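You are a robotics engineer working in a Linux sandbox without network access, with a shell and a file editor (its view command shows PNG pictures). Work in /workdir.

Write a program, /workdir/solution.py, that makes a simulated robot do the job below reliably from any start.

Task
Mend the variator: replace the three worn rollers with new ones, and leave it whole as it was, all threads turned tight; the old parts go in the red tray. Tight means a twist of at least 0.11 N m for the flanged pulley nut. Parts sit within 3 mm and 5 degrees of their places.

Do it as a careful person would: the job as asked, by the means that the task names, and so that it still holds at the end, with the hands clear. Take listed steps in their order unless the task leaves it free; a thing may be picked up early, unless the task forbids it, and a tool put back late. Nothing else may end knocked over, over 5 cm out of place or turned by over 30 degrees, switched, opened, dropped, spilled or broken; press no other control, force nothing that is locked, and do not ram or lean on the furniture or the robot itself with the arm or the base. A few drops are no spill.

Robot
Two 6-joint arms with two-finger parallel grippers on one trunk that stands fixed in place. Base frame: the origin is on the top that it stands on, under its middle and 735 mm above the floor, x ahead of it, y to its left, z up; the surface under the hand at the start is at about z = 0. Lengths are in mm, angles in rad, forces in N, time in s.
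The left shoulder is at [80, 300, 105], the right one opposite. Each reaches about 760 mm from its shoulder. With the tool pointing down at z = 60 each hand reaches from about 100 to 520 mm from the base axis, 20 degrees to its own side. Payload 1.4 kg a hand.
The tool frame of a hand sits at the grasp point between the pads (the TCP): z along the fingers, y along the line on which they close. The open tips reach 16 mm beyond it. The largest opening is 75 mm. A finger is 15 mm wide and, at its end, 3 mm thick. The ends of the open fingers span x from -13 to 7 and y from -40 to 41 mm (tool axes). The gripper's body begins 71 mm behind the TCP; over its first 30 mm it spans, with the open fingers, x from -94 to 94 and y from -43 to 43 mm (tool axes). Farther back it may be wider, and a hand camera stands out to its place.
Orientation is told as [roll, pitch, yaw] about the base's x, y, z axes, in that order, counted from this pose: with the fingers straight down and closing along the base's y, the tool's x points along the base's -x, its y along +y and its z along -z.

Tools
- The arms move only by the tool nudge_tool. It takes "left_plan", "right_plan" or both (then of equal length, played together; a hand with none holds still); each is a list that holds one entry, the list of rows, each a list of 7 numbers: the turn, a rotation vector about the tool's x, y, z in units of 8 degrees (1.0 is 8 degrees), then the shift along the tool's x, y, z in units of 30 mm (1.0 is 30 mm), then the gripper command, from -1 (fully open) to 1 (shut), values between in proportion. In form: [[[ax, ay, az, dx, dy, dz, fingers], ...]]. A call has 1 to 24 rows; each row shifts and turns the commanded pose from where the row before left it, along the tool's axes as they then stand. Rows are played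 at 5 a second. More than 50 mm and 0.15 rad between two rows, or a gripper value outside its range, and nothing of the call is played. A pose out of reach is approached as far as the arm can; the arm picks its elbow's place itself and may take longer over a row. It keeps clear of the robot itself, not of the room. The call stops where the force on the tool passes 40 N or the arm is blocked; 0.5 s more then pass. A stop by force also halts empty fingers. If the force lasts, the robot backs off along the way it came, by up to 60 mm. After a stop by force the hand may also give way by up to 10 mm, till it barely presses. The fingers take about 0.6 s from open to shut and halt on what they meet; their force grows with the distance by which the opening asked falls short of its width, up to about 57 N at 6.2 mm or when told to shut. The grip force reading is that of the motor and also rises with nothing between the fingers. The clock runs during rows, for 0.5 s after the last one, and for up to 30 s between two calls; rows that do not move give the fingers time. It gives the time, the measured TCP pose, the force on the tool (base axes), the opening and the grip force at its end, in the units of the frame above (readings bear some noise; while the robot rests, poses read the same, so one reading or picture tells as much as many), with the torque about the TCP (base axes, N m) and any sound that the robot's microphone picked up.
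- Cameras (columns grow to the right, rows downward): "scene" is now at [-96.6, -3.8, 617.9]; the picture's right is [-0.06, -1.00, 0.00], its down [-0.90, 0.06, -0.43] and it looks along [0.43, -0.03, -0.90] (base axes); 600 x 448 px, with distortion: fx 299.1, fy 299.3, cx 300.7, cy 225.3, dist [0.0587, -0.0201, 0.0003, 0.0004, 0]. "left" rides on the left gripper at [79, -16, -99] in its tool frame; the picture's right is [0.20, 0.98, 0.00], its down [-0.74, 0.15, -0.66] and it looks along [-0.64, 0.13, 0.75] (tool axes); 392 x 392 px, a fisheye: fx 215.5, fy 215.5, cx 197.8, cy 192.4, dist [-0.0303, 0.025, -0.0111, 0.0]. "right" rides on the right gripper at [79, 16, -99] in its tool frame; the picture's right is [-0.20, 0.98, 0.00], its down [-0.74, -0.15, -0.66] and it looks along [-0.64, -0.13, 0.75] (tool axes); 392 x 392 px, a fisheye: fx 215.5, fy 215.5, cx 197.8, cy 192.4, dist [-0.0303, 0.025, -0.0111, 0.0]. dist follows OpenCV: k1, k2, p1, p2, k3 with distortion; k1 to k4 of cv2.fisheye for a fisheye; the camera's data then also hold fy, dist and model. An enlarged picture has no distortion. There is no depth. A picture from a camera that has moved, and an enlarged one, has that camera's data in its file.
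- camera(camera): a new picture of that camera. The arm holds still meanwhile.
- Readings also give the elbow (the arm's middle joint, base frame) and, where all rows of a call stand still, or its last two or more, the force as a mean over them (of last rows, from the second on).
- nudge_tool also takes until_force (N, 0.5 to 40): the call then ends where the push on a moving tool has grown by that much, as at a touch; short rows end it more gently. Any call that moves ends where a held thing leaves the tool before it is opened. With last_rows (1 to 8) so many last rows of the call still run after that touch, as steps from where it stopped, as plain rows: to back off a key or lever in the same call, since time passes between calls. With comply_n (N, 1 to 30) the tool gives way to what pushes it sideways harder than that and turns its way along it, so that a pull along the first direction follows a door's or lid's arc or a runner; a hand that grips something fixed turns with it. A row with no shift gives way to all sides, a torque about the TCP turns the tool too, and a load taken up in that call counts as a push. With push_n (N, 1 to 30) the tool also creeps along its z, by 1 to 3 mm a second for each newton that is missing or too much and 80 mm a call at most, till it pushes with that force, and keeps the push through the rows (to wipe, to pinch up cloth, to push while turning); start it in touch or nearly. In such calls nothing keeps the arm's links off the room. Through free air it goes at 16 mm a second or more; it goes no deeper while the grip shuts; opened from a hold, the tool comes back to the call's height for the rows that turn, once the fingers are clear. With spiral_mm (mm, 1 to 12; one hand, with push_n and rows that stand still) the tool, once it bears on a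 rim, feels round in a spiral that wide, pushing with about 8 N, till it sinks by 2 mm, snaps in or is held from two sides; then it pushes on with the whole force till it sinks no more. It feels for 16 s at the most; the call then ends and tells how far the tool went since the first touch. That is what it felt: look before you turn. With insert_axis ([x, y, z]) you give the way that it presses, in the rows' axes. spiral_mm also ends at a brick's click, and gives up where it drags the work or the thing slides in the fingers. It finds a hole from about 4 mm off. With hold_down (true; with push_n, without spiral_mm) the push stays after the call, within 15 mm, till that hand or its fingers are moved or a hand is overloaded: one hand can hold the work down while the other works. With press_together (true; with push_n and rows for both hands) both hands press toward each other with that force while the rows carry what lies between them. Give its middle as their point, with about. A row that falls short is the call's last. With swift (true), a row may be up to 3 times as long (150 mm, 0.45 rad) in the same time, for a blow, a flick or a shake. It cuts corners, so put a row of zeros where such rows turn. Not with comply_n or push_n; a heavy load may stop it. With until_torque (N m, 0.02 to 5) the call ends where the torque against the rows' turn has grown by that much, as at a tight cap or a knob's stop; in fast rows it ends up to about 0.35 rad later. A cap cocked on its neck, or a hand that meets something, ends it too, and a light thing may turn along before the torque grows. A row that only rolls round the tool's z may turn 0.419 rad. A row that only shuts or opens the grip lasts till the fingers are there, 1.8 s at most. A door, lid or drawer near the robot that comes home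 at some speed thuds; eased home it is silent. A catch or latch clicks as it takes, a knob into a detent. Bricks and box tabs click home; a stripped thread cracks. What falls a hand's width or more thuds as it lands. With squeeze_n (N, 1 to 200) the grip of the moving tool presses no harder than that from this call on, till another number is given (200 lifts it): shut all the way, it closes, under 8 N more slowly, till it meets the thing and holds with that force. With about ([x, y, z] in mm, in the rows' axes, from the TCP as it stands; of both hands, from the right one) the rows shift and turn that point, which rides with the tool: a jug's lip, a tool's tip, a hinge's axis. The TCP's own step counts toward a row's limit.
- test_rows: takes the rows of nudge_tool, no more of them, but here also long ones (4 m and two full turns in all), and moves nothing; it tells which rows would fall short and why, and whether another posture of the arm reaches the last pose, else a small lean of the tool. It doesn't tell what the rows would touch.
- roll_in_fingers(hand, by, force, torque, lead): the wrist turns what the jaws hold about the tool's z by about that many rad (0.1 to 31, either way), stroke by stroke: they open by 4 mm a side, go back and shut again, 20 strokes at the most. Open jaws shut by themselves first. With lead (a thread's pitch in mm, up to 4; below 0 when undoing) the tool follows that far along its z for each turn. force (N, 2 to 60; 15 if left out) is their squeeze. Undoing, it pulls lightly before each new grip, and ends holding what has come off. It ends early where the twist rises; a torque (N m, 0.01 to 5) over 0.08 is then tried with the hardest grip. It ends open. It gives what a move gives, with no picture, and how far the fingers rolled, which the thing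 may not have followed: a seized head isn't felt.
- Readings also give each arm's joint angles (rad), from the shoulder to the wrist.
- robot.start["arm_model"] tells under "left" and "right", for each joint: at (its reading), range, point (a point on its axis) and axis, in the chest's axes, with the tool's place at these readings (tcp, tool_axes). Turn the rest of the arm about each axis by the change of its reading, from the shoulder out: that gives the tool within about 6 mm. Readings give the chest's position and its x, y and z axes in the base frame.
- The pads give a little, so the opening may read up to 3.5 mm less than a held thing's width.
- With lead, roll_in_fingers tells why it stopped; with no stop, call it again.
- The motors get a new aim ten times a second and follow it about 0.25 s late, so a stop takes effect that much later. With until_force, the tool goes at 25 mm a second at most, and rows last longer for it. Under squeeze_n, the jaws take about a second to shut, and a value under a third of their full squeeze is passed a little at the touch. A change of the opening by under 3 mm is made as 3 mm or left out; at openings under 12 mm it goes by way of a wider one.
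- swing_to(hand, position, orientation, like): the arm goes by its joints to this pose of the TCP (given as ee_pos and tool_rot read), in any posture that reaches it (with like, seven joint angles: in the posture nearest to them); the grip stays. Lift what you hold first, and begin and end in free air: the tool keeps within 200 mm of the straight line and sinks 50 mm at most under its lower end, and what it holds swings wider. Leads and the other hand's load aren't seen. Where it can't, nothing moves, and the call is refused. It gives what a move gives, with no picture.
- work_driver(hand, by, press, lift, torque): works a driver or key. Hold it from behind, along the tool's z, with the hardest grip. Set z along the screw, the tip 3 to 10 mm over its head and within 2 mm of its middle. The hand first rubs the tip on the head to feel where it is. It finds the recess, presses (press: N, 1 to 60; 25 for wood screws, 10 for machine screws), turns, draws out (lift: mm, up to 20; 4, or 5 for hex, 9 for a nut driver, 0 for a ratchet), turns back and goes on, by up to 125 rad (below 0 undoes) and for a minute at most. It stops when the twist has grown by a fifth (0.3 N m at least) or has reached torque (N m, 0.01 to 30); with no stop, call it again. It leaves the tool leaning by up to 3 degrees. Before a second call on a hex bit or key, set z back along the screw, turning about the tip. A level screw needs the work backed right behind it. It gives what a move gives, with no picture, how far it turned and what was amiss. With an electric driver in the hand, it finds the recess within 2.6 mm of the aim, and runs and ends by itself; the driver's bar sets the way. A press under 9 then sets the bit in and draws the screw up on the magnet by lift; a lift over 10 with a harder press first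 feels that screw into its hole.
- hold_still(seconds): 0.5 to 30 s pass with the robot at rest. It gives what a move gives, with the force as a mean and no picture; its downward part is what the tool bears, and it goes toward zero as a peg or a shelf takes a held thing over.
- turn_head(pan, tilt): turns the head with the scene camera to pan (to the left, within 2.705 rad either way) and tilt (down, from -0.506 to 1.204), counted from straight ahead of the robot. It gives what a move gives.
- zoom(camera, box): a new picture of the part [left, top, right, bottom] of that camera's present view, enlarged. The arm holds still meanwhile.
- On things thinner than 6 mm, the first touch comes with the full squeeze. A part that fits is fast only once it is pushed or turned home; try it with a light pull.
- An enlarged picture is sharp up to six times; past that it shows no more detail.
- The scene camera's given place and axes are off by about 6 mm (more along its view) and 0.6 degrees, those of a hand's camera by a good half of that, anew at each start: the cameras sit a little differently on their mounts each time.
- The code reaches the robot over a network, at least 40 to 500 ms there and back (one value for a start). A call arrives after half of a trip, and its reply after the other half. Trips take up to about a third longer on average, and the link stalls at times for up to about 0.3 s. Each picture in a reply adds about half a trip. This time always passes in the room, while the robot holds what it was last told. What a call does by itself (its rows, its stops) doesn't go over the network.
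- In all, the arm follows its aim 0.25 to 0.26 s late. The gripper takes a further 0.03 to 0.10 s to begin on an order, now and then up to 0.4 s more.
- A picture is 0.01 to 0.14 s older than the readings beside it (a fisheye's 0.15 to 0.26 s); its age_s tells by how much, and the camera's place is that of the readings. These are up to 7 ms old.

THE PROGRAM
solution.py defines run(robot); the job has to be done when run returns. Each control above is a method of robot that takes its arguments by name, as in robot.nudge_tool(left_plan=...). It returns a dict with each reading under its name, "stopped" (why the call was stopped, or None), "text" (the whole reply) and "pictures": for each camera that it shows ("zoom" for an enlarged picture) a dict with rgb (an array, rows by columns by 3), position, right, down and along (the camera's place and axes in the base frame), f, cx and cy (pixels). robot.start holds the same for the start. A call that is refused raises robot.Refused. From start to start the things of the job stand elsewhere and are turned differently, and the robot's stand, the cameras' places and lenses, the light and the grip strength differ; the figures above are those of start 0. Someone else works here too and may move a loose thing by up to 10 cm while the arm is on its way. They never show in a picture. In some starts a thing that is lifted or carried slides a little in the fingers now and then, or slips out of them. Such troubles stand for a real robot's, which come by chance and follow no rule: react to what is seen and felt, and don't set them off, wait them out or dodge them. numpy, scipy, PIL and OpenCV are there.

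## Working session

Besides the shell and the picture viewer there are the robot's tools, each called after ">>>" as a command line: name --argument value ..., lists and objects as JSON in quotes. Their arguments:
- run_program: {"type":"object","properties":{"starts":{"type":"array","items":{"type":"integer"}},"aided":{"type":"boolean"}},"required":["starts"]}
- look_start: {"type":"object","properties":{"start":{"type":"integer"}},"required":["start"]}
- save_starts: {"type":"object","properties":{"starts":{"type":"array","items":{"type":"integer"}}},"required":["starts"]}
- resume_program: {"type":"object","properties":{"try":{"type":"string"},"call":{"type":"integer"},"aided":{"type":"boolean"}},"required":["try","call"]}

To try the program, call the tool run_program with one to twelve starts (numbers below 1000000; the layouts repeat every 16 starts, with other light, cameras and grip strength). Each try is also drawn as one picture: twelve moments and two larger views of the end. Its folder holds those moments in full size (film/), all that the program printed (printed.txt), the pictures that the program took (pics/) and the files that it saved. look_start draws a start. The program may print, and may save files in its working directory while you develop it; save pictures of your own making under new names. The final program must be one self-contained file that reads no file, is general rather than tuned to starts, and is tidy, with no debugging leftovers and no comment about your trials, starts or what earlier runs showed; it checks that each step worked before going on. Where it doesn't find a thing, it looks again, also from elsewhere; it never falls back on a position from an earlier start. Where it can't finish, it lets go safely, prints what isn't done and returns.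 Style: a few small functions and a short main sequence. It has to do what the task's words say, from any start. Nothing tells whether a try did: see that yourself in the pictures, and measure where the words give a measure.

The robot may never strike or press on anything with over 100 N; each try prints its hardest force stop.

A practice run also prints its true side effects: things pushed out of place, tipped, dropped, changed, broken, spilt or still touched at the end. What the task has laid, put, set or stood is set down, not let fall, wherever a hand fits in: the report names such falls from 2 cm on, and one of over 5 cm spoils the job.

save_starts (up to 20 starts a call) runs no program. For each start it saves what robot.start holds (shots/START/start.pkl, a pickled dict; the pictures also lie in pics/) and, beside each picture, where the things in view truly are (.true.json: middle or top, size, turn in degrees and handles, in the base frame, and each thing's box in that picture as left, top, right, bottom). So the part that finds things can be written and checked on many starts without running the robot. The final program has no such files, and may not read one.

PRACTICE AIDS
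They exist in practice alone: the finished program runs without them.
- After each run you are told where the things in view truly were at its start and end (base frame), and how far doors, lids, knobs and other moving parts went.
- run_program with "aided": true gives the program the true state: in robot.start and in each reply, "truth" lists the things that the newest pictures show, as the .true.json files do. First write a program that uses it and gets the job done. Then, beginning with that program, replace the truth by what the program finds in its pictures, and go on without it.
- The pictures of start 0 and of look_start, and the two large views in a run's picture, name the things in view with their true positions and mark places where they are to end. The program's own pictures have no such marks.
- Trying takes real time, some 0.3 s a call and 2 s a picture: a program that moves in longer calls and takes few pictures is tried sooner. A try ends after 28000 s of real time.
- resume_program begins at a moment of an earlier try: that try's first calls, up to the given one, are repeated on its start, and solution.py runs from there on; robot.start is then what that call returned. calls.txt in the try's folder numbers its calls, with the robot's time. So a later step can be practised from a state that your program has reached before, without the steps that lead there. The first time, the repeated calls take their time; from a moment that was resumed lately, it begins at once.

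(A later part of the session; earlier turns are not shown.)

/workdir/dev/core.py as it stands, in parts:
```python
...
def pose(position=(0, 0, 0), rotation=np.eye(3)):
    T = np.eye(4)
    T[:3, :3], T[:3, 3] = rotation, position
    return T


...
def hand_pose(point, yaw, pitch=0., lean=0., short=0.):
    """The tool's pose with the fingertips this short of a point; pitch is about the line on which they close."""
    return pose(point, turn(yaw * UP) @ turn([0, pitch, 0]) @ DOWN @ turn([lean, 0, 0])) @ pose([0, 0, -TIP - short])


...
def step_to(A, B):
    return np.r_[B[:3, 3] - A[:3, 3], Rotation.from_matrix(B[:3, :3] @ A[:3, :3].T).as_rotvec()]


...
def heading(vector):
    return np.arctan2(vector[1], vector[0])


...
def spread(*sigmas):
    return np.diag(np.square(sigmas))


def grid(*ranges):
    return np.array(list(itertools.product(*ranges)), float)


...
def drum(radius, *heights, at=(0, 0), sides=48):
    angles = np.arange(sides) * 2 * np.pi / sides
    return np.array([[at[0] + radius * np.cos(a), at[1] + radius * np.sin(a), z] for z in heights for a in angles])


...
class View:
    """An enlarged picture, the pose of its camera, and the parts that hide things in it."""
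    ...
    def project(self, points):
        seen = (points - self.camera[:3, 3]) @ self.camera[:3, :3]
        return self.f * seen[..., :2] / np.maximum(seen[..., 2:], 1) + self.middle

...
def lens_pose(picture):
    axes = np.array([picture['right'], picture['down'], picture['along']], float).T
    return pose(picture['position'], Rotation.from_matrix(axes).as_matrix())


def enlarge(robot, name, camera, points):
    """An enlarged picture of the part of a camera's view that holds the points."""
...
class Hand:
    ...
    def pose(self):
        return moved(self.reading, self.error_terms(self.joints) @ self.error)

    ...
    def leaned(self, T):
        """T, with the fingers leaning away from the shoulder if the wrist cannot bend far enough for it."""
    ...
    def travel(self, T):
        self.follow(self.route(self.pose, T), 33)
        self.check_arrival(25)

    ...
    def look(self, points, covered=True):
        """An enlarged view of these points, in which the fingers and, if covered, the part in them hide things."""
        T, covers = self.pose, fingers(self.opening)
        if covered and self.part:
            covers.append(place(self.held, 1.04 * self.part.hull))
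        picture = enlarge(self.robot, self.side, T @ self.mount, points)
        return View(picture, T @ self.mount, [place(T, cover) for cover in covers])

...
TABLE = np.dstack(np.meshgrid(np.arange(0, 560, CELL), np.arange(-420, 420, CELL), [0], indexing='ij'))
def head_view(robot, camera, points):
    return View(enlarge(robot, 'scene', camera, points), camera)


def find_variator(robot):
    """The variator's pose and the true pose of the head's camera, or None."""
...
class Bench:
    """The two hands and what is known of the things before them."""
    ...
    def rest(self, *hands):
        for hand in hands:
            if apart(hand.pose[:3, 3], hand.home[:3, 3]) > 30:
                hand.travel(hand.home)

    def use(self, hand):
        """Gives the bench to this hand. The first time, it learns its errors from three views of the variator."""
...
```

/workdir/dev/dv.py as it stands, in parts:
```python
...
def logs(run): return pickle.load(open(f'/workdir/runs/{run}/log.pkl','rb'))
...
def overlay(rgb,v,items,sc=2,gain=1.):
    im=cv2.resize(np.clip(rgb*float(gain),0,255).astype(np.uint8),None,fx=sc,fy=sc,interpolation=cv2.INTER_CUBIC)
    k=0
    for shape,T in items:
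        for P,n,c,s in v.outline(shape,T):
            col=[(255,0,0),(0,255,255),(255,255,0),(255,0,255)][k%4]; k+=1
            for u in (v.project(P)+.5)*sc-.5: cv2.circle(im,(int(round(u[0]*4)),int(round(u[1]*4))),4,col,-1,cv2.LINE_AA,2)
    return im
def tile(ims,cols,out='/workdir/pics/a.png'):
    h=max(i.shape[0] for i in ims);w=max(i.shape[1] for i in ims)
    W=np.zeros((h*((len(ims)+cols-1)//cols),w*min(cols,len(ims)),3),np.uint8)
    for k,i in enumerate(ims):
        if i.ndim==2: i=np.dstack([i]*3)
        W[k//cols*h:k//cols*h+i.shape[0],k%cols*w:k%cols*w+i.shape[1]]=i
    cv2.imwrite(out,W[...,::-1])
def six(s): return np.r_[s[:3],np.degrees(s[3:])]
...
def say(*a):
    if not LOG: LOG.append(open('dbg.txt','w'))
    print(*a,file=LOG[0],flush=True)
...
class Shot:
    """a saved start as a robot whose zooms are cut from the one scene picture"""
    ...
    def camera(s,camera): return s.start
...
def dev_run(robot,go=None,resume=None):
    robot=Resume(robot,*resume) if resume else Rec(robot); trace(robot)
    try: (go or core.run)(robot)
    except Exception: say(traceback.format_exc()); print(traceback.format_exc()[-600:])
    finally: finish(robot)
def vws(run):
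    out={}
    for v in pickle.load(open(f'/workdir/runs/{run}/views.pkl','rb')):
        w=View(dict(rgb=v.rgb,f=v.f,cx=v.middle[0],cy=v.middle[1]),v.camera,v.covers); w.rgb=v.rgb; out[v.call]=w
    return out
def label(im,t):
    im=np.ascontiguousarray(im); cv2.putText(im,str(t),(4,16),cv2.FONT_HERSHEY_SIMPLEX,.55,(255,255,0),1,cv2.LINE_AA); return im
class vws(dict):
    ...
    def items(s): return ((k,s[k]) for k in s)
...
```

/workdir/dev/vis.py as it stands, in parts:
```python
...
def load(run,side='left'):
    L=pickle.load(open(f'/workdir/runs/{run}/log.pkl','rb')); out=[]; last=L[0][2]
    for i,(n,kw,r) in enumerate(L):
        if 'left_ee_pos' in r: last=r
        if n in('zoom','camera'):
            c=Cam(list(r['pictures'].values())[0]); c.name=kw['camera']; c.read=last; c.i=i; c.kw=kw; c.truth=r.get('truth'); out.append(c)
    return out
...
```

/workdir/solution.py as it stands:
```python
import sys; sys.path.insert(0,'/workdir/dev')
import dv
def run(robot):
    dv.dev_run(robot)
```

```bash
cd /workdir && f=runs/038_start121/dbg.txt; n=$(grep -n "22.5 mm" $f | head -1 | cut -d: -f1); sed -n "$((n-42)),$((n+95))p" $f | grep -v "    go \|sight #\|read_channels\|> free_hands\|> ways_in\|> found\|> seek\|> visit\|> inspect\|> look_down\|> likely\|> fetch" | cut -c1-175 | head -120
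```

```text
      #305 t676 r tip[241.1  42.7  86.9] rpy[-0.  -4.1 29.4] F[2. 3. 1.] Tz0.03 w14.0  7  
      #306 t678 r tip[242.   41.9  85.2] rpy[ 0.1 -4.4 29.4] F[2. 3. 1.] Tz-0.02 w14.0  9  
      #307 t681 r tip[240.9  40.4  88.3] rpy[-0.1 -4.1 29.5] F[1. 3. 1.] Tz0.0 w14.0  10  
      #308 t684 r tip[240.6  41.4  86.1] rpy[ 0.1 -4.4 29.2] F[1. 2. 1.] Tz0.02 w14.0  9  
      #309 t687 r tip[241.   40.4  72.2] rpy[-0.1 -4.2 29.2] F[1. 2. 0.] Tz0.0 w14.0  11  
    lower True miss [ 0.49  0.53 -0.9  -0.04  0.18  0.23]
  enter_channel = True
      #310 t688 r tip[241.4  39.9  70.7] rpy[-0.1 -4.1 29.5] F[1. 2. 0.] Tz-0.04 w22.0  1  
> leave_channel #310
      #311 t690 r tip[241.7  41.   89.8] rpy[ 0.1 -4.5 29.6] F[-3. -4. -3.] Tz0.02 w22.0  4  
      #312 t692 r tip[246.   44.  103.4] rpy[-0.  -4.3 29.4] F[-2. -3. -2.] Tz-0.01 w22.0  4  
      #313 t694 r tip[246.8  43.5 116.8] rpy[ 0.1 -4.6 29.3] F[-0. -1. -1.] Tz-0.04 w22.0  6  
      #314 t698 r tip[ 395.6 -295.1  109.1] rpy[ 0.9  1.1 -0.2] F[1. 0. 1.] Tz-0.05 w22.0  18  
> put_in_new_rollers #315
  = {'new': [0, 1, 2, 4], 'worn': [], 'none': [3, 5]} posts -60.4 wood [-0.57 -0.07  4.59]
    spots new roller #317 [[66, 12, 12], [306, 110, 12]]
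      #318 t706 l tip[150.9  17.9 138. ] rpy[ -0.3  -0.4 -88.7] F[-1.  2. -1.] Tz0.03 w33.0  18  
    spots new roller #320 [[66, 12, 12]]
    identify new roller #320 at [66. 12. 12.] -> [65.4 12.8  9.3] z [-0.21  0.98 -0.01]
  inspect = [65.39 12.77  9.33] z [-0.21  0.98 -0.01] yaw -167.8
  seek = [65.39 12.77  9.33] z [-0.21  0.98 -0.01] yaw -167.8
> pick new roller #320
      #321 t721 l tip[395.2 296.6 101.9] rpy[-0.3  0.9  0.1] F[ 0. -0.  2.] Tz-0.02 w33.0  18  
    allows True r [66. 13. 10.] [ 16. -27. 122.] open 28.0
      #323 t723 r tip[ 393.8 -294.7  106.5] rpy[ 1.1  2.1 -0.2] F[-2. -0. -1.] Tz-0.02 w28.0  1  
      #324 t728 r tip[121.7  18.  117.4] rpy[ 14.9 -26.7 123.1] F[3. 2. 2.] Tz0.03 w28.0  24  
      #325 t730 r tip[68.4 13.2 48. ] rpy[ 15.5 -26.9 122.9] F[ 0. -0.  2.] Tz0.02 w28.0  4  
    spot new roller #326 met 1.00 at [65.2 11.  10.3] z [-0.23  0.97 -0.04] yaw -166.6 shift [-0.2 -1.8  1.  -1.3 -1.1  1.2]
      #327 t734 r tip[65.7 10.9 27.4] rpy[ 15.7 -26.7 123.3] F[-0.  0.  2.] Tz-0.01 w28.0  9  
    spot new roller #328 met 0.98 at [65.1 10.8 10.5] z [-0.23  0.97 -0.04] yaw -166.6 shift [-0.  -0.2  0.1 -0.3  1.2 -0. ]
      #329 t737 r tip[64.9  9.7 10.3] rpy[ 16.  -26.4 123.5] F[ 0. -0.  1.] Tz0.0 w28.0  8  
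      #330 t738 r tip[64.8  9.5 10.1] rpy[ 16.1 -26.4 123.5] F[1. 0. 1.] Tz0.02 w22.5  1 {'squeeze_n': 40} 
   !! take the right fingers shut to 22.5 mm, not 19.0
!!! put_in_new_rollers Mishap('the right fingers shut to 22.5 mm, not 19.0') 
      #331 t740 r tip[64.7  9.4 10.1] rpy[ 16.1 -26.4 123.5] F[-0.  0.  1.] Tz-0.01 w27.5  1  
      #332 t746 r tip[ 359.3 -250.7  138.7] rpy[ 4.4 -4.1 18.1] F[ 1. -0.  0.] Tz0.02 w27.5  24  
      #333 t748 r tip[ 393.7 -294.5  106.7] rpy[ 0.6  1.3 -0.5] F[1. 1. 1.] Tz0.01 w27.5  7  
> put_in_new_rollers #334
  = {'new': [0, 1, 2, 4], 'worn': [], 'none': [3, 5]} posts -60.4 wood [-0.57 -0.07  4.59]
    spots new roller #336 [[64, 12, 12], [306, 110, 12]]
      #337 t755 l tip[148.   17.6 137.5] rpy[ -0.4   0.  -89.2] F[-1.  3. -1.] Tz0.02 w33.0  18  
    spots new roller #339 [[66, 12, 12]]
    identify new roller #339 at [66. 12. 12.] -> [64.4 12.1  9.3] z [ 0.22 -0.98  0.01]
  inspect = [64.45 12.14  9.34] z [ 0.22 -0.98  0.01] yaw 12.6
  seek = [64.45 12.14  9.34] z [ 0.22 -0.98  0.01] yaw 12.6
> pick new roller #339
    allows True l [65. 12. 10.] [-16.  27. -57.] open 28.0
      #341 t768 l tip[148.3  17.2 137.6] rpy[ -0.4  -0.1 -89.3] F[ 1.  1. -1.] Tz0.06 w28.0  1  
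      #342 t772 l tip[66.  14.4 50.5] rpy[-15.9  27.1 -57.3] F[-1.  3.  0.] Tz-0.02 w28.0  13  
    spot new roller #343 met 0.82 at [61.5 14.8 12.9] z [ 0.2  -0.98 -0.04] yaw 11.6 shift [-2.9  2.7  3.5  2.7 -0.1 -1. ]
      #344 t775 l tip[61.7 15.7 31.2] rpy[-15.9  27.  -58.2] F[-0.  1.  0.] Tz0.03 w28.0  9  
    spot new roller #345 met 0.88 at [61.3 14.3 12.6] z [ 0.2  -0.98  0.  ] yaw 11.7 shift [-0.2 -0.6 -0.3 -2.  -0.7  0.1]
      #346 t778 l tip[61.6 13.2 14. ] rpy[-15.9  27.  -58.2] F[0. 0. 0.] Tz0.02 w28.0  8  
      #347 t780 l tip[61.3 13.2 13.8] rpy[-15.9  27.  -58.2] F[0. 1. 0.] Tz-0.02 w22.5  1 {'squeeze_n': 40} 
   !! take the left fingers shut to 22.5 mm, not 19.0
!!! put_in_new_rollers Mishap('the left fingers shut to 22.5 mm, not 19.0') 
      #348 t781 l tip[61.7 13.2 13.7] rpy[-15.9  27.  -58.1] F[-0.  0.  1.] Tz0.01 w27.5  1  
      #349 t786 l tip[397.2 292.7 101.2] rpy[-0.6  1.1 -0.1] F[0. 1. 2.] Tz-0.03 w27.5  23  
> put_in_new_rollers #350
  = {'new': [0, 1, 2, 4], 'worn': [], 'none': [3, 5]} posts -60.4 wood [-0.57 -0.07  4.59]
    spots new roller #352 [[66, 12, 12], [308, 112, 12]]
      #353 t794 l tip[146.9  18.  136.2] rpy[ -0.    0.3 -88.7] F[-2.  2. -1.] Tz-0.02 w27.5  18  
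    spots new roller #355 [[66, 12, 12]]
    identify new roller #355 at [66. 12. 12.] -> [65.9 12.5  9.3] z [-0.22  0.97 -0.01]
  inspect = [65.9  12.48  9.28] z [-0.22  0.97 -0.01] yaw -167.0
  seek = [65.9  12.48  9.28] z [-0.22  0.97 -0.01] yaw -167.0
> pick new roller #355
    allows True l [66. 13. 10.] [-16. -20. -97.] open 28.0
      #357 t807 l tip[146.9  17.6 136.4] rpy[ -0.    0.2 -88.7] F[-0.  2. -0.] Tz0.02 w27.5  1  
      #358 t810 l tip[67.3 18.2 50.5] rpy[-16.2 -20.  -97.3] F[0. 2. 2.] Tz0.0 w27.5  11  
    spot new roller #359 met 0.94 at [63.3 13.2 11.9] z [-0.2   0.98  0.04] yaw -168.3 shift [-2.6  0.7  2.6  2.9  0.1 -1.3]
      #360 t814 l tip[63.7 13.5 27.3] rpy[-16.3 -19.7 -97.9] F[ 1. -0.  0.] Tz0.01 w27.5  9  
    spot new roller #361 met 0.96 at [63.1 13.5 11.7] z [-0.2   0.98  0.04] yaw -168.4 shift [-0.2  0.3 -0.2  0.4 -1.3 -0.1]
      #362 t817 l tip[64.7 12.9 12.5] rpy[-15.7 -20.9 -98.4] F[ 0. -0.  1.] Tz0.0 w27.5  8  
      #363 t820 l tip[63.9 13.8 12.1] rpy[-15.8 -20.6 -98.4] F[ 0. -0.  0.] Tz0.02 w27.5  10  
      #364 t821 l tip[65.2 15.3 20.9] rpy[-16.  -20.7 -97.9] F[0. 1. 1.] Tz0.0 w0.0 stopped in row 1 (left hand): the held thing left the tool; the commanded pose is now the m
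   !! take the left fingers shut to 0.0 mm, not 19.0
!!! put_in_new_rollers Mishap('the left fingers shut to 0.0 mm, not 19.0') 
      #365 t823 l tip[65.9 14.1 20.4] rpy[-15.9 -20.9 -97.9] F[ 1. -0.  0.] Tz-0.01 w28.0  1  
      #366 t828 l tip[396.6 293.8 119.5] rpy[-0.3 -1.6 -0.2] F[ 2. -1.  2.] Tz-0.02 w28.0  24  
      #367 t830 l tip[395.5 293.1 100.2] rpy[-0.3  1.4  0. ] F[ 0. -0.  0.] Tz0.02 w28.0  3  
> put_in_new_rollers #368
  = {'new': [0, 1, 2, 4], 'worn': [], 'none': [3, 5]} posts -60.4 wood [-0.57 -0.07  4.59]
    spots new roller #370 [[308, 112, 12]]
      #371 t836 l tip[307.1 112.7 137.6] rpy[ -0.1  -2.3 -37.6] F[-2.  0. -1.] Tz0.0 w28.0  14  
    spots new roller #373 [[310, 110, 12]]
    identify new roller #373 at [310. 110.  12.] -> [311.2 110.3   5.4] z [-0.31  0.95 -0.  ]
  inspect = [311.22 110.28   5.37] z [-0.31  0.95 -0.  ] yaw -161.8
  seek = [311.22 110.28   5.37] z [-0.31  0.95 -0.  ] yaw -161.8
> pick new roller #373
    allows True l [311. 110.   7.] [ 0.  0. 18.] open 28.4
      #375 t840 l tip[307.2 112.6 137.7] rpy[ -0.1  -2.3 -37.6] F[-2.  1. -1.] Tz-0.04 w28.0  1  
      #376 t844 l tip[310.3 110.7  45.6] rpy[ 0.  -0.3 18.2] F[ 0. -0.  1.] Tz-0.04 w28.0  14  
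    spot new roller #377 met 0.00 None
!!! put_in_new_rollers Mishap('the left camera does not show the new roller where it should be') 
      #378 t849 l tip[397.8 297.7  99.4] rpy[0.2 1.7 0.6] F[-1. -0.  0.] Tz0.0 w28.0  16  
> put_in_new_rollers #379
  = {'new': [0, 1, 2, 4], 'worn': [], 'none': [3, 5]} posts -60.4 wood [-0.57 -0.07  4.59]
```

```bash
cd /workdir && cat > dev/t64.py <<'E'
"truth of things whose name holds argv[2], whenever they change"
import sys,pickle,numpy as np
L=pickle.load(open(f'/workdir/runs/{sys.argv[1]}/log.pkl','rb')); lo,hi=(int(x) for x in sys.argv[3:5]) if len(sys.argv)>4 else (0,9999)
known=[]
for i,(n,kw,r) in enumerate(L):
    for t in r.get('truth',[]):
        if any(w in t['name'] for w in sys.argv[2].split(',')) and ('roller' not in t['name'] or t['centre'][2]<60):
            c=np.r_[t['centre'],t.get('turn',t.get('yaw',0)) if isinstance(t.get('turn',t.get('yaw',0)),(int,float)) else 0]
            if not any(k==t['name'] and np.abs(c-p).max()<0.6 for k,p in known[-12:]):
                known.append((t['name'],c))
                if lo<=i<=hi: print(i,t['name'][:7],c.round(1).tolist(),end=' | ')
E
python3 dev/t64.py 038_start121 green | cut -c1-2500; python3 - <<'E'
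import pickle
L=pickle.load(open('/workdir/runs/038_start121/log.pkl','rb')); print(); print(L[0][2]['truth'][2])
E
```

```text
0 green r [320.0, 115.0, 10.0, 18.0] | 0 green r [253.0, 269.0, 8.0, 23.0] | 0 green r [75.0, 16.0, 10.0, -168.0] | 263 green r [255.0, 268.0, 8.0, 23.0] | 264 green r [254.0, 268.0, 40.0, 23.0] | 273 green r [130.0, -80.0, 33.0, 134.0] | 274 green r [133.0, -80.0, 17.0, 133.0] | 275 green r [133.0, -80.0, 12.0, 133.0] | 276 green r [134.0, -79.0, 12.0, 133.0] | 278 green r [132.0, -87.0, 10.0, 104.0] | 279 green r [132.0, -87.0, 10.0, 103.0] | 297 green r [133.0, -86.0, 10.0, 102.0] | 298 green r [133.0, -86.0, 41.0, 102.0] | 299 green r [320.0, 115.0, 10.0, 18.0] | 330 green r [75.0, 15.0, 10.0, -168.0] | 332 green r [74.0, 15.0, 10.0, -168.0] | 348 green r [75.0, 15.0, 10.0, -167.0] | 349 green r [76.0, 15.0, 10.0, -167.0] | 364 green r [50.0, 14.0, 10.0, -7.0] | 365 green r [13.0, 19.0, 10.0, 173.0] | 376 green r [353.0, 71.0, 10.0, 27.0] | 377 green r [368.0, 54.0, 10.0, 31.0] | 393 green r [367.0, 55.0, 41.0, 31.0] | 

{'name': 'green roller', 'centre': [320.0, 115.0, 10.0], 'size': [20.0, 15.0, 20.0], 'yaw': 18.0, 'tilt': 0, 'foot_top_z': [0.0, 20.0]}
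```

```bash
cd /workdir && f=runs/038_start117/dbg.txt; n=$(grep -n "stopped in" $f | grep -v "torque" | head -1 | cut -d: -f1); sed -n "$((n-12)),$((n+16))p" $f | cut -c1-260
```

```text
> look_down #133
      #134 t287 r tip[ 122.6 -114.4  138.6] rpy[-0.2  0.1 71.1] F[ 0.  2. -1.] Tz-0.02 w28.0  20  
    spot ramp plate #136 met 0.74 at [ 122.1 -115.7  122.8] z [ 0.01 -0.01  1.  ] yaw 39.1 shift [ 0.1  0.2 -0.  -0.1  0.1 -0.1]
    held [ 1.35  0.2  31.83] z [ 0.01 -0.01 -1.  ]
    allows True r [ 133. -119.   17.] [ 0.  0. 68.] open 42.0
      #138 t290 r tip[ 130.9 -119.2   37.4] rpy[-0.2 -0.1 68.5] F[-1.  0. -2.] Tz0.0 w28.0  8  
      #139 t292 r tip[ 133.8 -118.    24.5] rpy[-0.2  0.3 68.4] F[ 0. -1. -0.] Tz-0.02 w28.0  8  
    go   miss [-1.21 -0.76  0.05  0.38  0.02 -0.12]
      #140 t294 r tip[ 132.7 -119.3   18.7] rpy[-0.2  0.3 68.4] F[1. 2. 6.] Tz0.05 w28.0  8  
      #141 t296 r tip[ 132.6 -119.1   18.5] rpy[-0.2 -0.4 68.2] F[1. 1. 9.] Tz0.03 w28.0  4  
      #142 t297 r tip[ 132.4 -119.1   18.3] rpy[-0.1 -0.7 68.3] F[ 2.  0. 12.] Tz0.04 w28.0  3  
    lower True miss [ 0.19  0.33 -2.76 -0.59  0.37 -0.07]
      #143 t298 r tip[ 131.9 -120.    13.9] rpy[-0.2 -1.  68.4] F[0. 0. 0.] Tz0.03 w42.0 stopped in row 1 (right hand): the force on the tool passed its limit at 40 N (the readings are from after the stop); the commanded pose is now the measured one 1  
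      #144 t299 r tip[ 132.2 -120.2   42.7] rpy[-0.1 -1.  68.2] F[ 0. -0. -1.] Tz0.01 w42.0  5  
> free_hands #144
      #145 t304 r tip[ 396.4 -294.9  104. ] rpy[0.3 1.5 0.2] F[4. 0. 1.] Tz0.03 w42.0  18  
> take_off_plate #146
> read_channels #146
  = {'new': [0, 2, 4], 'worn': [1, 3, 5], 'none': []} posts -59.2 wood [-0.42 -0.04  4.5 ]
> clear_away ramp plate #147
> seek ramp plate #147
> inspect ramp plate #147
> look_down #147
      #148 t308 r tip[ 133.3 -116.5  138.4] rpy[ 0.2 -0.7 68.1] F[-0. -0.  0.] Tz0.0 w42.0  16  
    spots ramp plate #150 [[120, -140, 12]]
    identify ramp plate #150 at [ 120. -140.   12.] -> [ 133.7 -119.7    3.6] z [ 0.01 -0.03  1.  ]
  inspect = [ 133.75 -119.72    3.57] z [ 0.01 -0.03  1.  ] yaw 36.3
  seek = [ 133.75 -119.72    3.57] z [ 0.01 -0.03  1.  ] yaw 36.3
  clear_away = True
```

```bash
cd /workdir
rm -f pics/a.png; cat > dev/t65.py <<'E'
import sys; sys.path.insert(0,'/workdir/dev')
from dv import *
ims=[]
for k in (0,3,8,9,12,14):
    s=Shot(k); r=find_variator(s); var,cam=r
    tv=[np.array(t['centre']) for t in s.truth if 'sliding' in t['name']][0]
    pic=enlarge(s,'scene',cam,drum(85,0,sides=8)); v=View(pic,cam); v.rgb=pic['rgb']
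    print(k,(var[:2,3]-tv[:2]).round(1),np.degrees(heading(var[:3,0])).round(1),cam[:3,3].round())
    ims.append(overlay(pic['rgb'],v,[([(drum(51,0),'blue',1)],pose(np.r_[var[:2,3]-tv[:2],0]))],sc=1))
tile(ims,3)
E
python3 dev/t65.py
```

```text
0 [-14.2  -0.2] -0.4 [-97.  -4. 622.]
3 [-10.7  11.2] 0.4 [-91.   3. 631.]
8 [-10.6   0.3] 0.5 [-101.  -10.  622.]
9 [-9.7 -0.6] 0.1 [-96.  -0. 631.]
12 [-10.   -4.1] -0.2 [-102.    9.  625.]
14 [-1.9 -0.2] 0.1 [-95. -22. 629.]
```

View /workdir/pics/a.png

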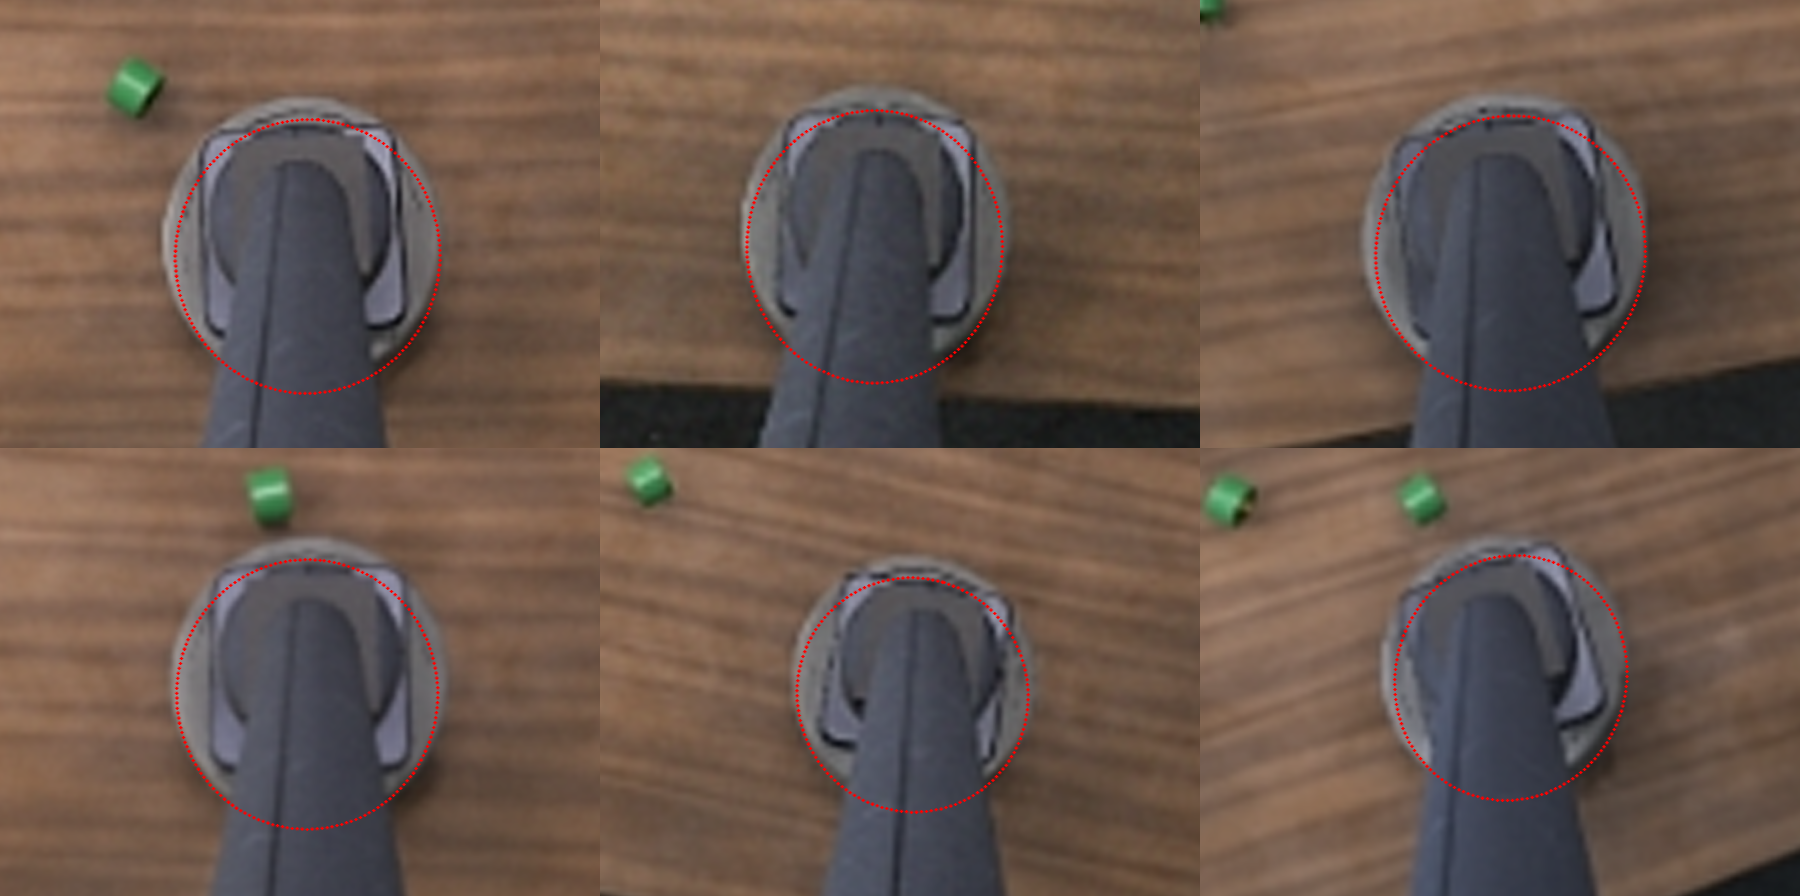

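```bash
cd /workdir && cat > dev/t66.py <<'E'
import sys; sys.path.insert(0,'/workdir/dev')
from dv import *
import glob,os
class Rep:
    def __init__(s,L): s.L=L; s.i=0; s.start=L[0][2]
    def __getattr__(s,n):
        def g(**k): s.i+=1; assert s.L[s.i][0]==n; return s.L[s.i][2]
        return g
if not os.path.exists('/workdir/dev/heads.pkl'):
    H={}
    for d in sorted(glob.glob('/workdir/runs/02[0-9]_start*/log.pkl')+glob.glob('/workdir/runs/03[48]_start*/log.pkl')):
        k=int(d.split('start')[1].split('/')[0])
        if k in H: continue
        L=pickle.load(open(d,'rb'))[:5]
        if [e[0] for e in L[1:4]]==['camera','zoom','zoom']: H[k]=L
    pickle.dump(H,open('/workdir/dev/heads.pkl','wb'))
H=pickle.load(open('/workdir/dev/heads.pkl','rb')); rows=[]
f0=core.View.find; S=[]
def find(s,*a,**k): r=f0(s,*a,**k); S.append(r[0]); return r
core.View.find=find
for k,L in sorted(H.items()):
    var,cam=find_variator(Rep(L)); tv=np.array([t['centre'] for t in L[0][2]['truth'] if 'sliding' in t['name']][0],float)*[1,1,0]
    c0=lens_pose(L[1][2]['pictures']['scene']); seen=S[-1]
    rows.append(np.r_[var[:2,3]-tv[:2],np.degrees(heading(var[:3,0])),six(step_to(pose(tv),seen)),six(step_to(c0,cam))])
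rows=np.array(rows); print(len(rows)); print('var xy yaw | seen-true 6 | cam change 6'); print(rows.mean(0)); print(rows.std(0))
E
python3 dev/t66.py
```

```text
51
var xy yaw | seen-true 6 | cam change 6
[-2.55  0.6   0.05  0.65 -0.07  0.7  -0.06 -0.3   0.05  0.01 -0.    1.19  0.06  0.3   0.  ]
[4.25 4.01 0.32 6.09 4.76 6.12 0.34 0.33 0.32 0.01 0.01 5.7  0.34 0.34 0.  ]
```

```bash
cd /workdir && cat > dev/t67.py <<'E'
import sys; sys.path.insert(0,'/workdir/dev')
from dv import *
class Rep:
    def __init__(s,L): s.L=L; s.i=0; s.start=L[0][2]
    def __getattr__(s,n):
        def g(**k): s.i+=1; assert s.L[s.i][0]==n; return s.L[s.i][2]
        return g
H=pickle.load(open('/workdir/dev/heads.pkl','rb')); D=[]
for k,L in sorted(H.items())[::2]:
    var,cam=find_variator(Rep(L)); tv=np.array([t['centre'] for t in L[0][2]['truth'] if 'sliding' in t['name']][0],float)*[1,1,0]
    c0=lens_pose(L[1][2]['pictures']['scene']); pic=L[4][2]['pictures']['zoom']
    D.append((View(pic,cam),var[:3,3]-tv))
for r,h in ((51,0),(52,0),(53,0),(54,0),(52,4),(53,4),(52,8),(51,12)):
    shape=[(drum(r,0,h),'blue',1),(drum(34,40,400),None,0)]
    R=[]
    for v,e in D:
        T,_,met=v.find(shape,[pose()],spread(6,6,1e-2,1e-4,1e-4,1e-4)); R.append([*(T[:2,3]-e[:2]),met])
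    R=np.array(R); print(r,h,R.mean(0),R.std(0),R[:,2].min().round(2))
E
python3 dev/t67.py
```

```text
51 0 [ 1.28 -0.04  0.3 ] [2.66 1.9  0.18] 0.0
52 0 [2.18 0.06 0.34] [2.46 1.84 0.21] 0.0
53 0 [3.29 0.2  0.44] [2.4  1.9  0.27] 0.0
54 0 [4.71 0.22 0.5 ] [2.62 1.9  0.31] 0.0
52 4 [2.23 0.07 0.37] [2.45 1.87 0.22] 0.0
53 4 [3.42 0.15 0.47] [2.4  1.88 0.29] 0.0
52 8 [2.29 0.08 0.39] [2.43 1.84 0.24] 0.0
51 12 [ 1.28 -0.06  0.34] [2.65 1.86 0.21] 0.0
```

```bash
cd /workdir && rm -f pics/a.png && cat >> dev/t67.py <<'E'
ims=[]
shape=[(drum(54,0,4),'blue',1),(drum(34,40,400),None,0)]
for (k,L),(v,e) in list(zip(sorted(H.items())[::2],D))[:8]:
    T,_,met=v.find(shape,[pose()],spread(6,6,1e-2,1e-4,1e-4,1e-4))
    im=overlay(L[4][2]['pictures']['zoom']['rgb'],v,[(shape,T)],sc=3); im=np.pad(im,((300,300),(300,300),(0,0)))
    u=(v.project(np.zeros(3))*3+300).astype(int); ims.append(label(im[u[1]-200:u[1]+200,u[0]-200:u[0]+200],f'{k} {met:.2f}'))
tile(ims,4)
E
sed -i 's/^for r,h in (.*/for r,h in ((55,0),(56,0)):/' dev/t67.py; python3 dev/t67.py
```

```text
55 0 [5.06 0.31 0.4 ] [2.64 1.95 0.25] 0.0
56 0 [5.58 0.51 0.33] [2.89 2.56 0.21] 0.0
```

View /workdir/pics/a.png

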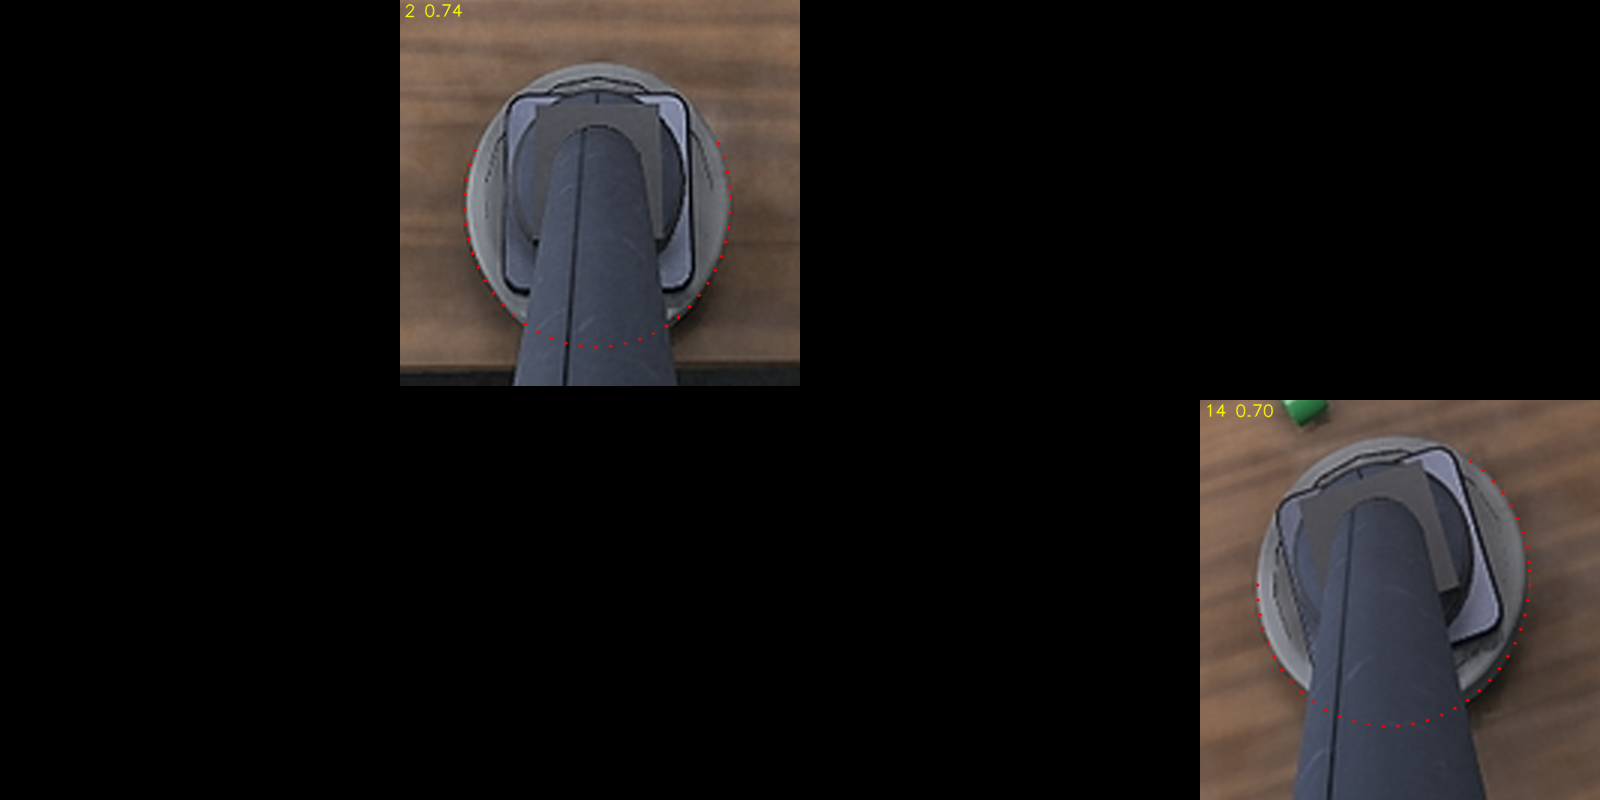

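```bash
cd /workdir && cat > dev/mastsol.py <<'E'
import sys; sys.path.insert(0,'/workdir/dev')
from dv import *
import dv
def go(robot):
    b=Bench(robot); out=[]
    for h in b.hands:
        b.use(h); s=np.sign(h.pivots[0,1])
        for p,yaw in (((120,s*150,150),-s*1.57),((150,s*60,140),-s*0.5),((130,s*130,110),-s*1.0)):
            try: h.travel(h.leaned(hand_pose(p,yaw)))
            except Mishap as e: say(e); continue
            v=h.look(grid((-120,80),(-60,60),(0,260))); out.append(len(robot.log)-1)
    b.rest(*b.hands)
    head_view(robot,b.eye,drum(90,0,sides=8)); out.append(len(robot.log)-1)
    print(out)
def run(robot): dv.dev_run(robot,go)
E
cp dev/mastsol.py solution.py
```

```text
(no output)
```

>>> run_program --starts '[14]' --aided true

```text
start 14: the program ran to its end; ended at 73 s after 33 calls; force stops 0; side effects: none; picture: runs/039_start14/film.png
truly, at the start (base frame, mm): finned sheave middle [225.0, -70.0, 33.0], turned -90.0 degrees; sliding sheave middle [225.0, -70.0, 67.0], turned -90.0 degrees; green roller middle [84.0, 17.0, 10.0], turned 18.0 degrees; green roller middle [362.0, -60.0, 10.0], turned 73.0 degrees; green roller middle [112.0, 100.0, 10.0], turned -42.0 degrees; dark ramp plate middle [224.0, -70.0, 89.0], turned -90.0 degrees; flanged pulley nut middle [225.0, -70.0, 108.0], turned -90.0 degrees; red tray top [272.0, -224.0, 4.0], turned -88.0 degrees; tall head nut middle [320.0, 310.0, 32.0], turned -90.0 degrees; red plug boot middle [312.0, 260.0, 40.0], turned 0.0 degrees; tall head nut middle [320.0, 360.0, 32.0], turned -90.0 degrees; new spark plug middle [310.0, 210.0, 39.0], turned -90.0 degrees; tall head nut middle [275.0, 310.0, 32.0], turned -90.0 degrees; tall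 head nut middle [275.0, 360.0, 32.0], turned -90.0 degrees; wooden peg board middle [250.0, 285.0, 15.0], turned -90.0 degrees; red tray middle [272.0, -224.0, 14.0], turned -88.0 degrees
truly, at the end (base frame, mm): finned sheave middle [225.0, -70.0, 33.0], turned -90.0 degrees; sliding sheave middle [225.0, -70.0, 67.0], turned -90.0 degrees; green roller middle [84.0, 17.0, 10.0], turned 18.0 degrees; green roller middle [362.0, -60.0, 10.0], turned 73.0 degrees; green roller middle [112.0, 100.0, 10.0], turned -42.0 degrees; dark ramp plate middle [224.0, -70.0, 89.0], turned -90.0 degrees; flanged pulley nut middle [225.0, -70.0, 108.0], turned -90.0 degrees; red tray top [272.0, -224.0, 4.0], turned -88.0 degrees; tall head nut middle [320.0, 310.0, 32.0], turned -90.0 degrees; red plug boot middle [312.0, 260.0, 40.0], turned 0.0 degrees; tall head nut middle [320.0, 360.0, 32.0], turned -90.0 degrees; new spark plug middle [310.0, 210.0, 39.0], turned -90.0 degrees; tall head nut middle [275.0, 310.0, 32.0], turned -90.0 degrees; tall head nut middle [275.0, 360.0, 32.0], turned -90.0 degrees; red tray middle [272.0, -224.0, 14.0], turned -88.0 degrees; wooden peg board middle [250.0, 285.0, 15.0], turned -90.0 degrees
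[13, 15, 17, 27, 29, 31, 33]
```

```bash
cd /workdir && cp dev/v4a.py solution.py; rm -f pics/a.png; cat > dev/t68.py <<'E'
import sys; sys.path.insert(0,'/workdir/dev')
from dv import *
V=vws('039_start14'); L=logs('039_start14')
tv=np.array([t['centre'] for t in L[0][2]['truth'] if 'sliding' in t['name']][0],float)*[1,1,0]
class Rep:
    def __init__(s,L): s.L=L; s.i=0; s.start=L[0][2]
    def __getattr__(s,n):
        def g(**k): s.i+=1; return s.L[s.i][2]
        return g
var,cam=find_variator(Rep(L)); e=var[:3,3]-tv; print(e)
ims=[]
shapes=eval(sys.argv[1]) if len(sys.argv)>1 else [drum(54,0),drum(28,0,300)]
for k in (13,15,17,27,29,31):
    v=V[k]; v.covers=[]
    ims.append(label(overlay(v.rgb,v,[([(s,'light',0)],pose(e)) for s in shapes],sc=1.4,gain=1.5),f'{k} {v.camera[:3,3].round()}'))
tile(ims,3)
E
python3 dev/t68.py
```

```text
[ 5.2  -0.96  0.  ]
```

View /workdir/pics/a.png

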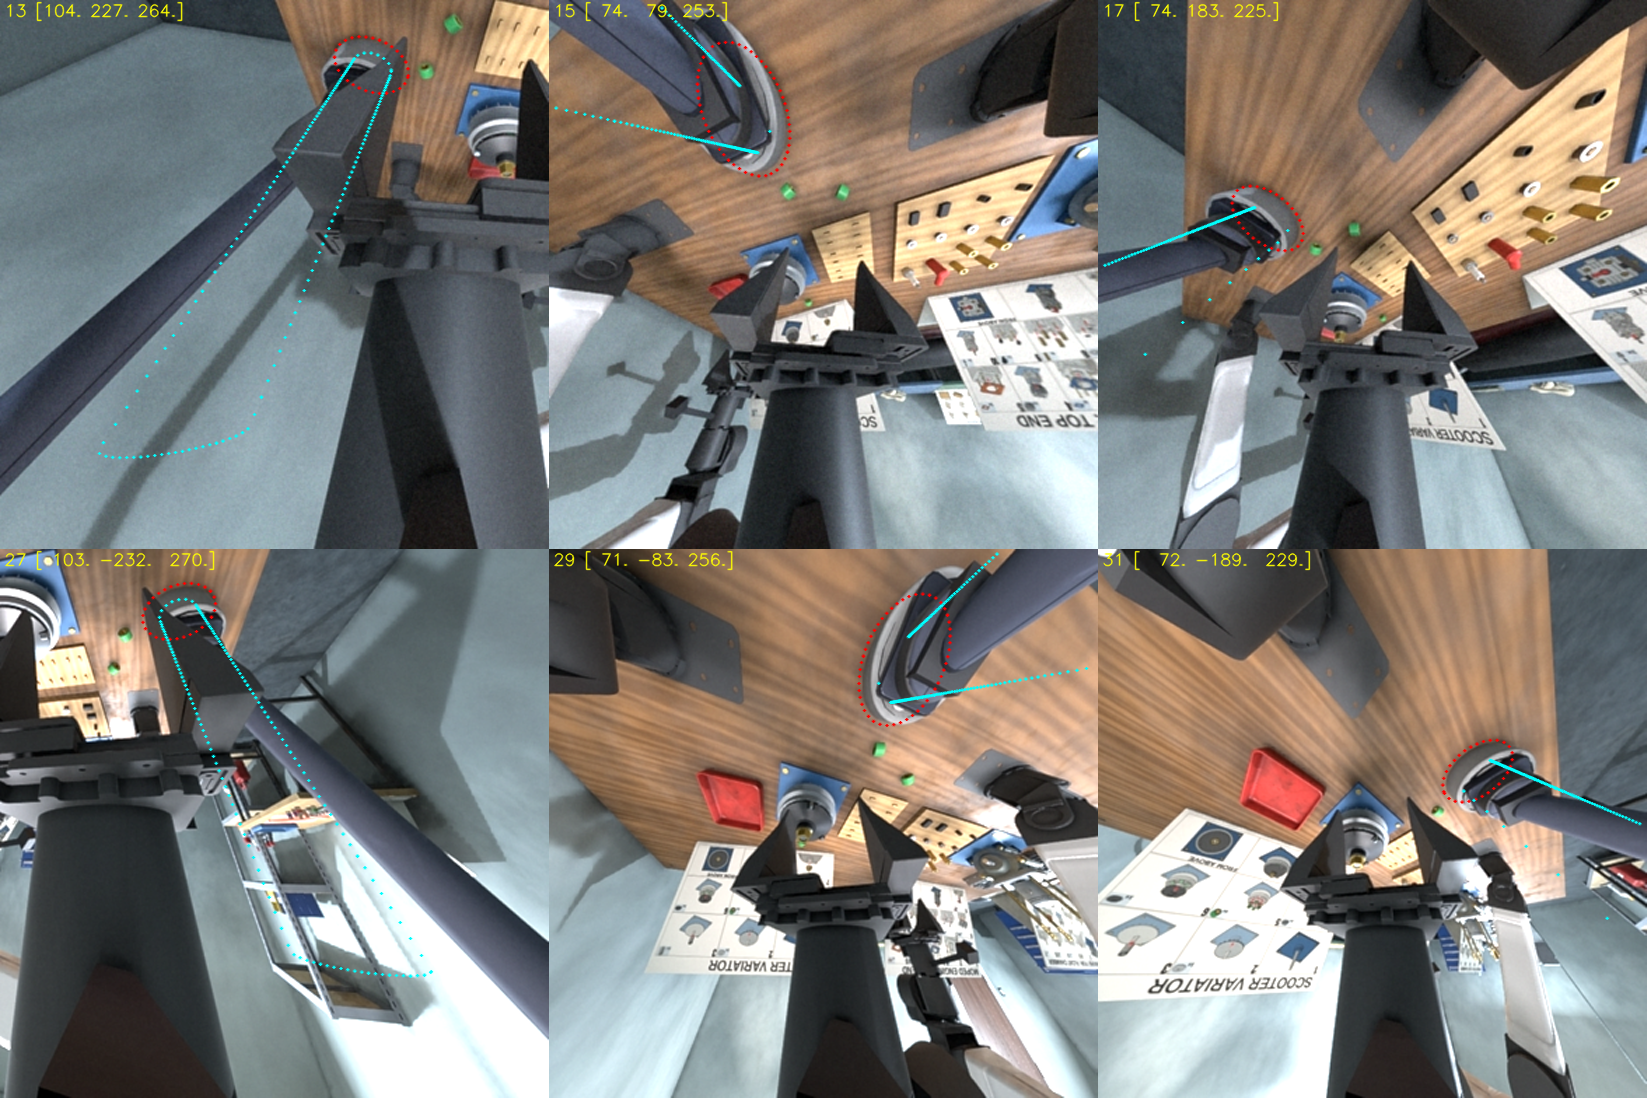

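```bash
cd /workdir && rm -f pics/a.png; python3 dev/t68.py "[drum(54,0,25),grid((-37,37),(-36,36),(30,60)),np.vstack([drum(20,70),drum(20,250,at=(-52,0))])]"
```

```text
[ 5.2  -0.96  0.  ]
```

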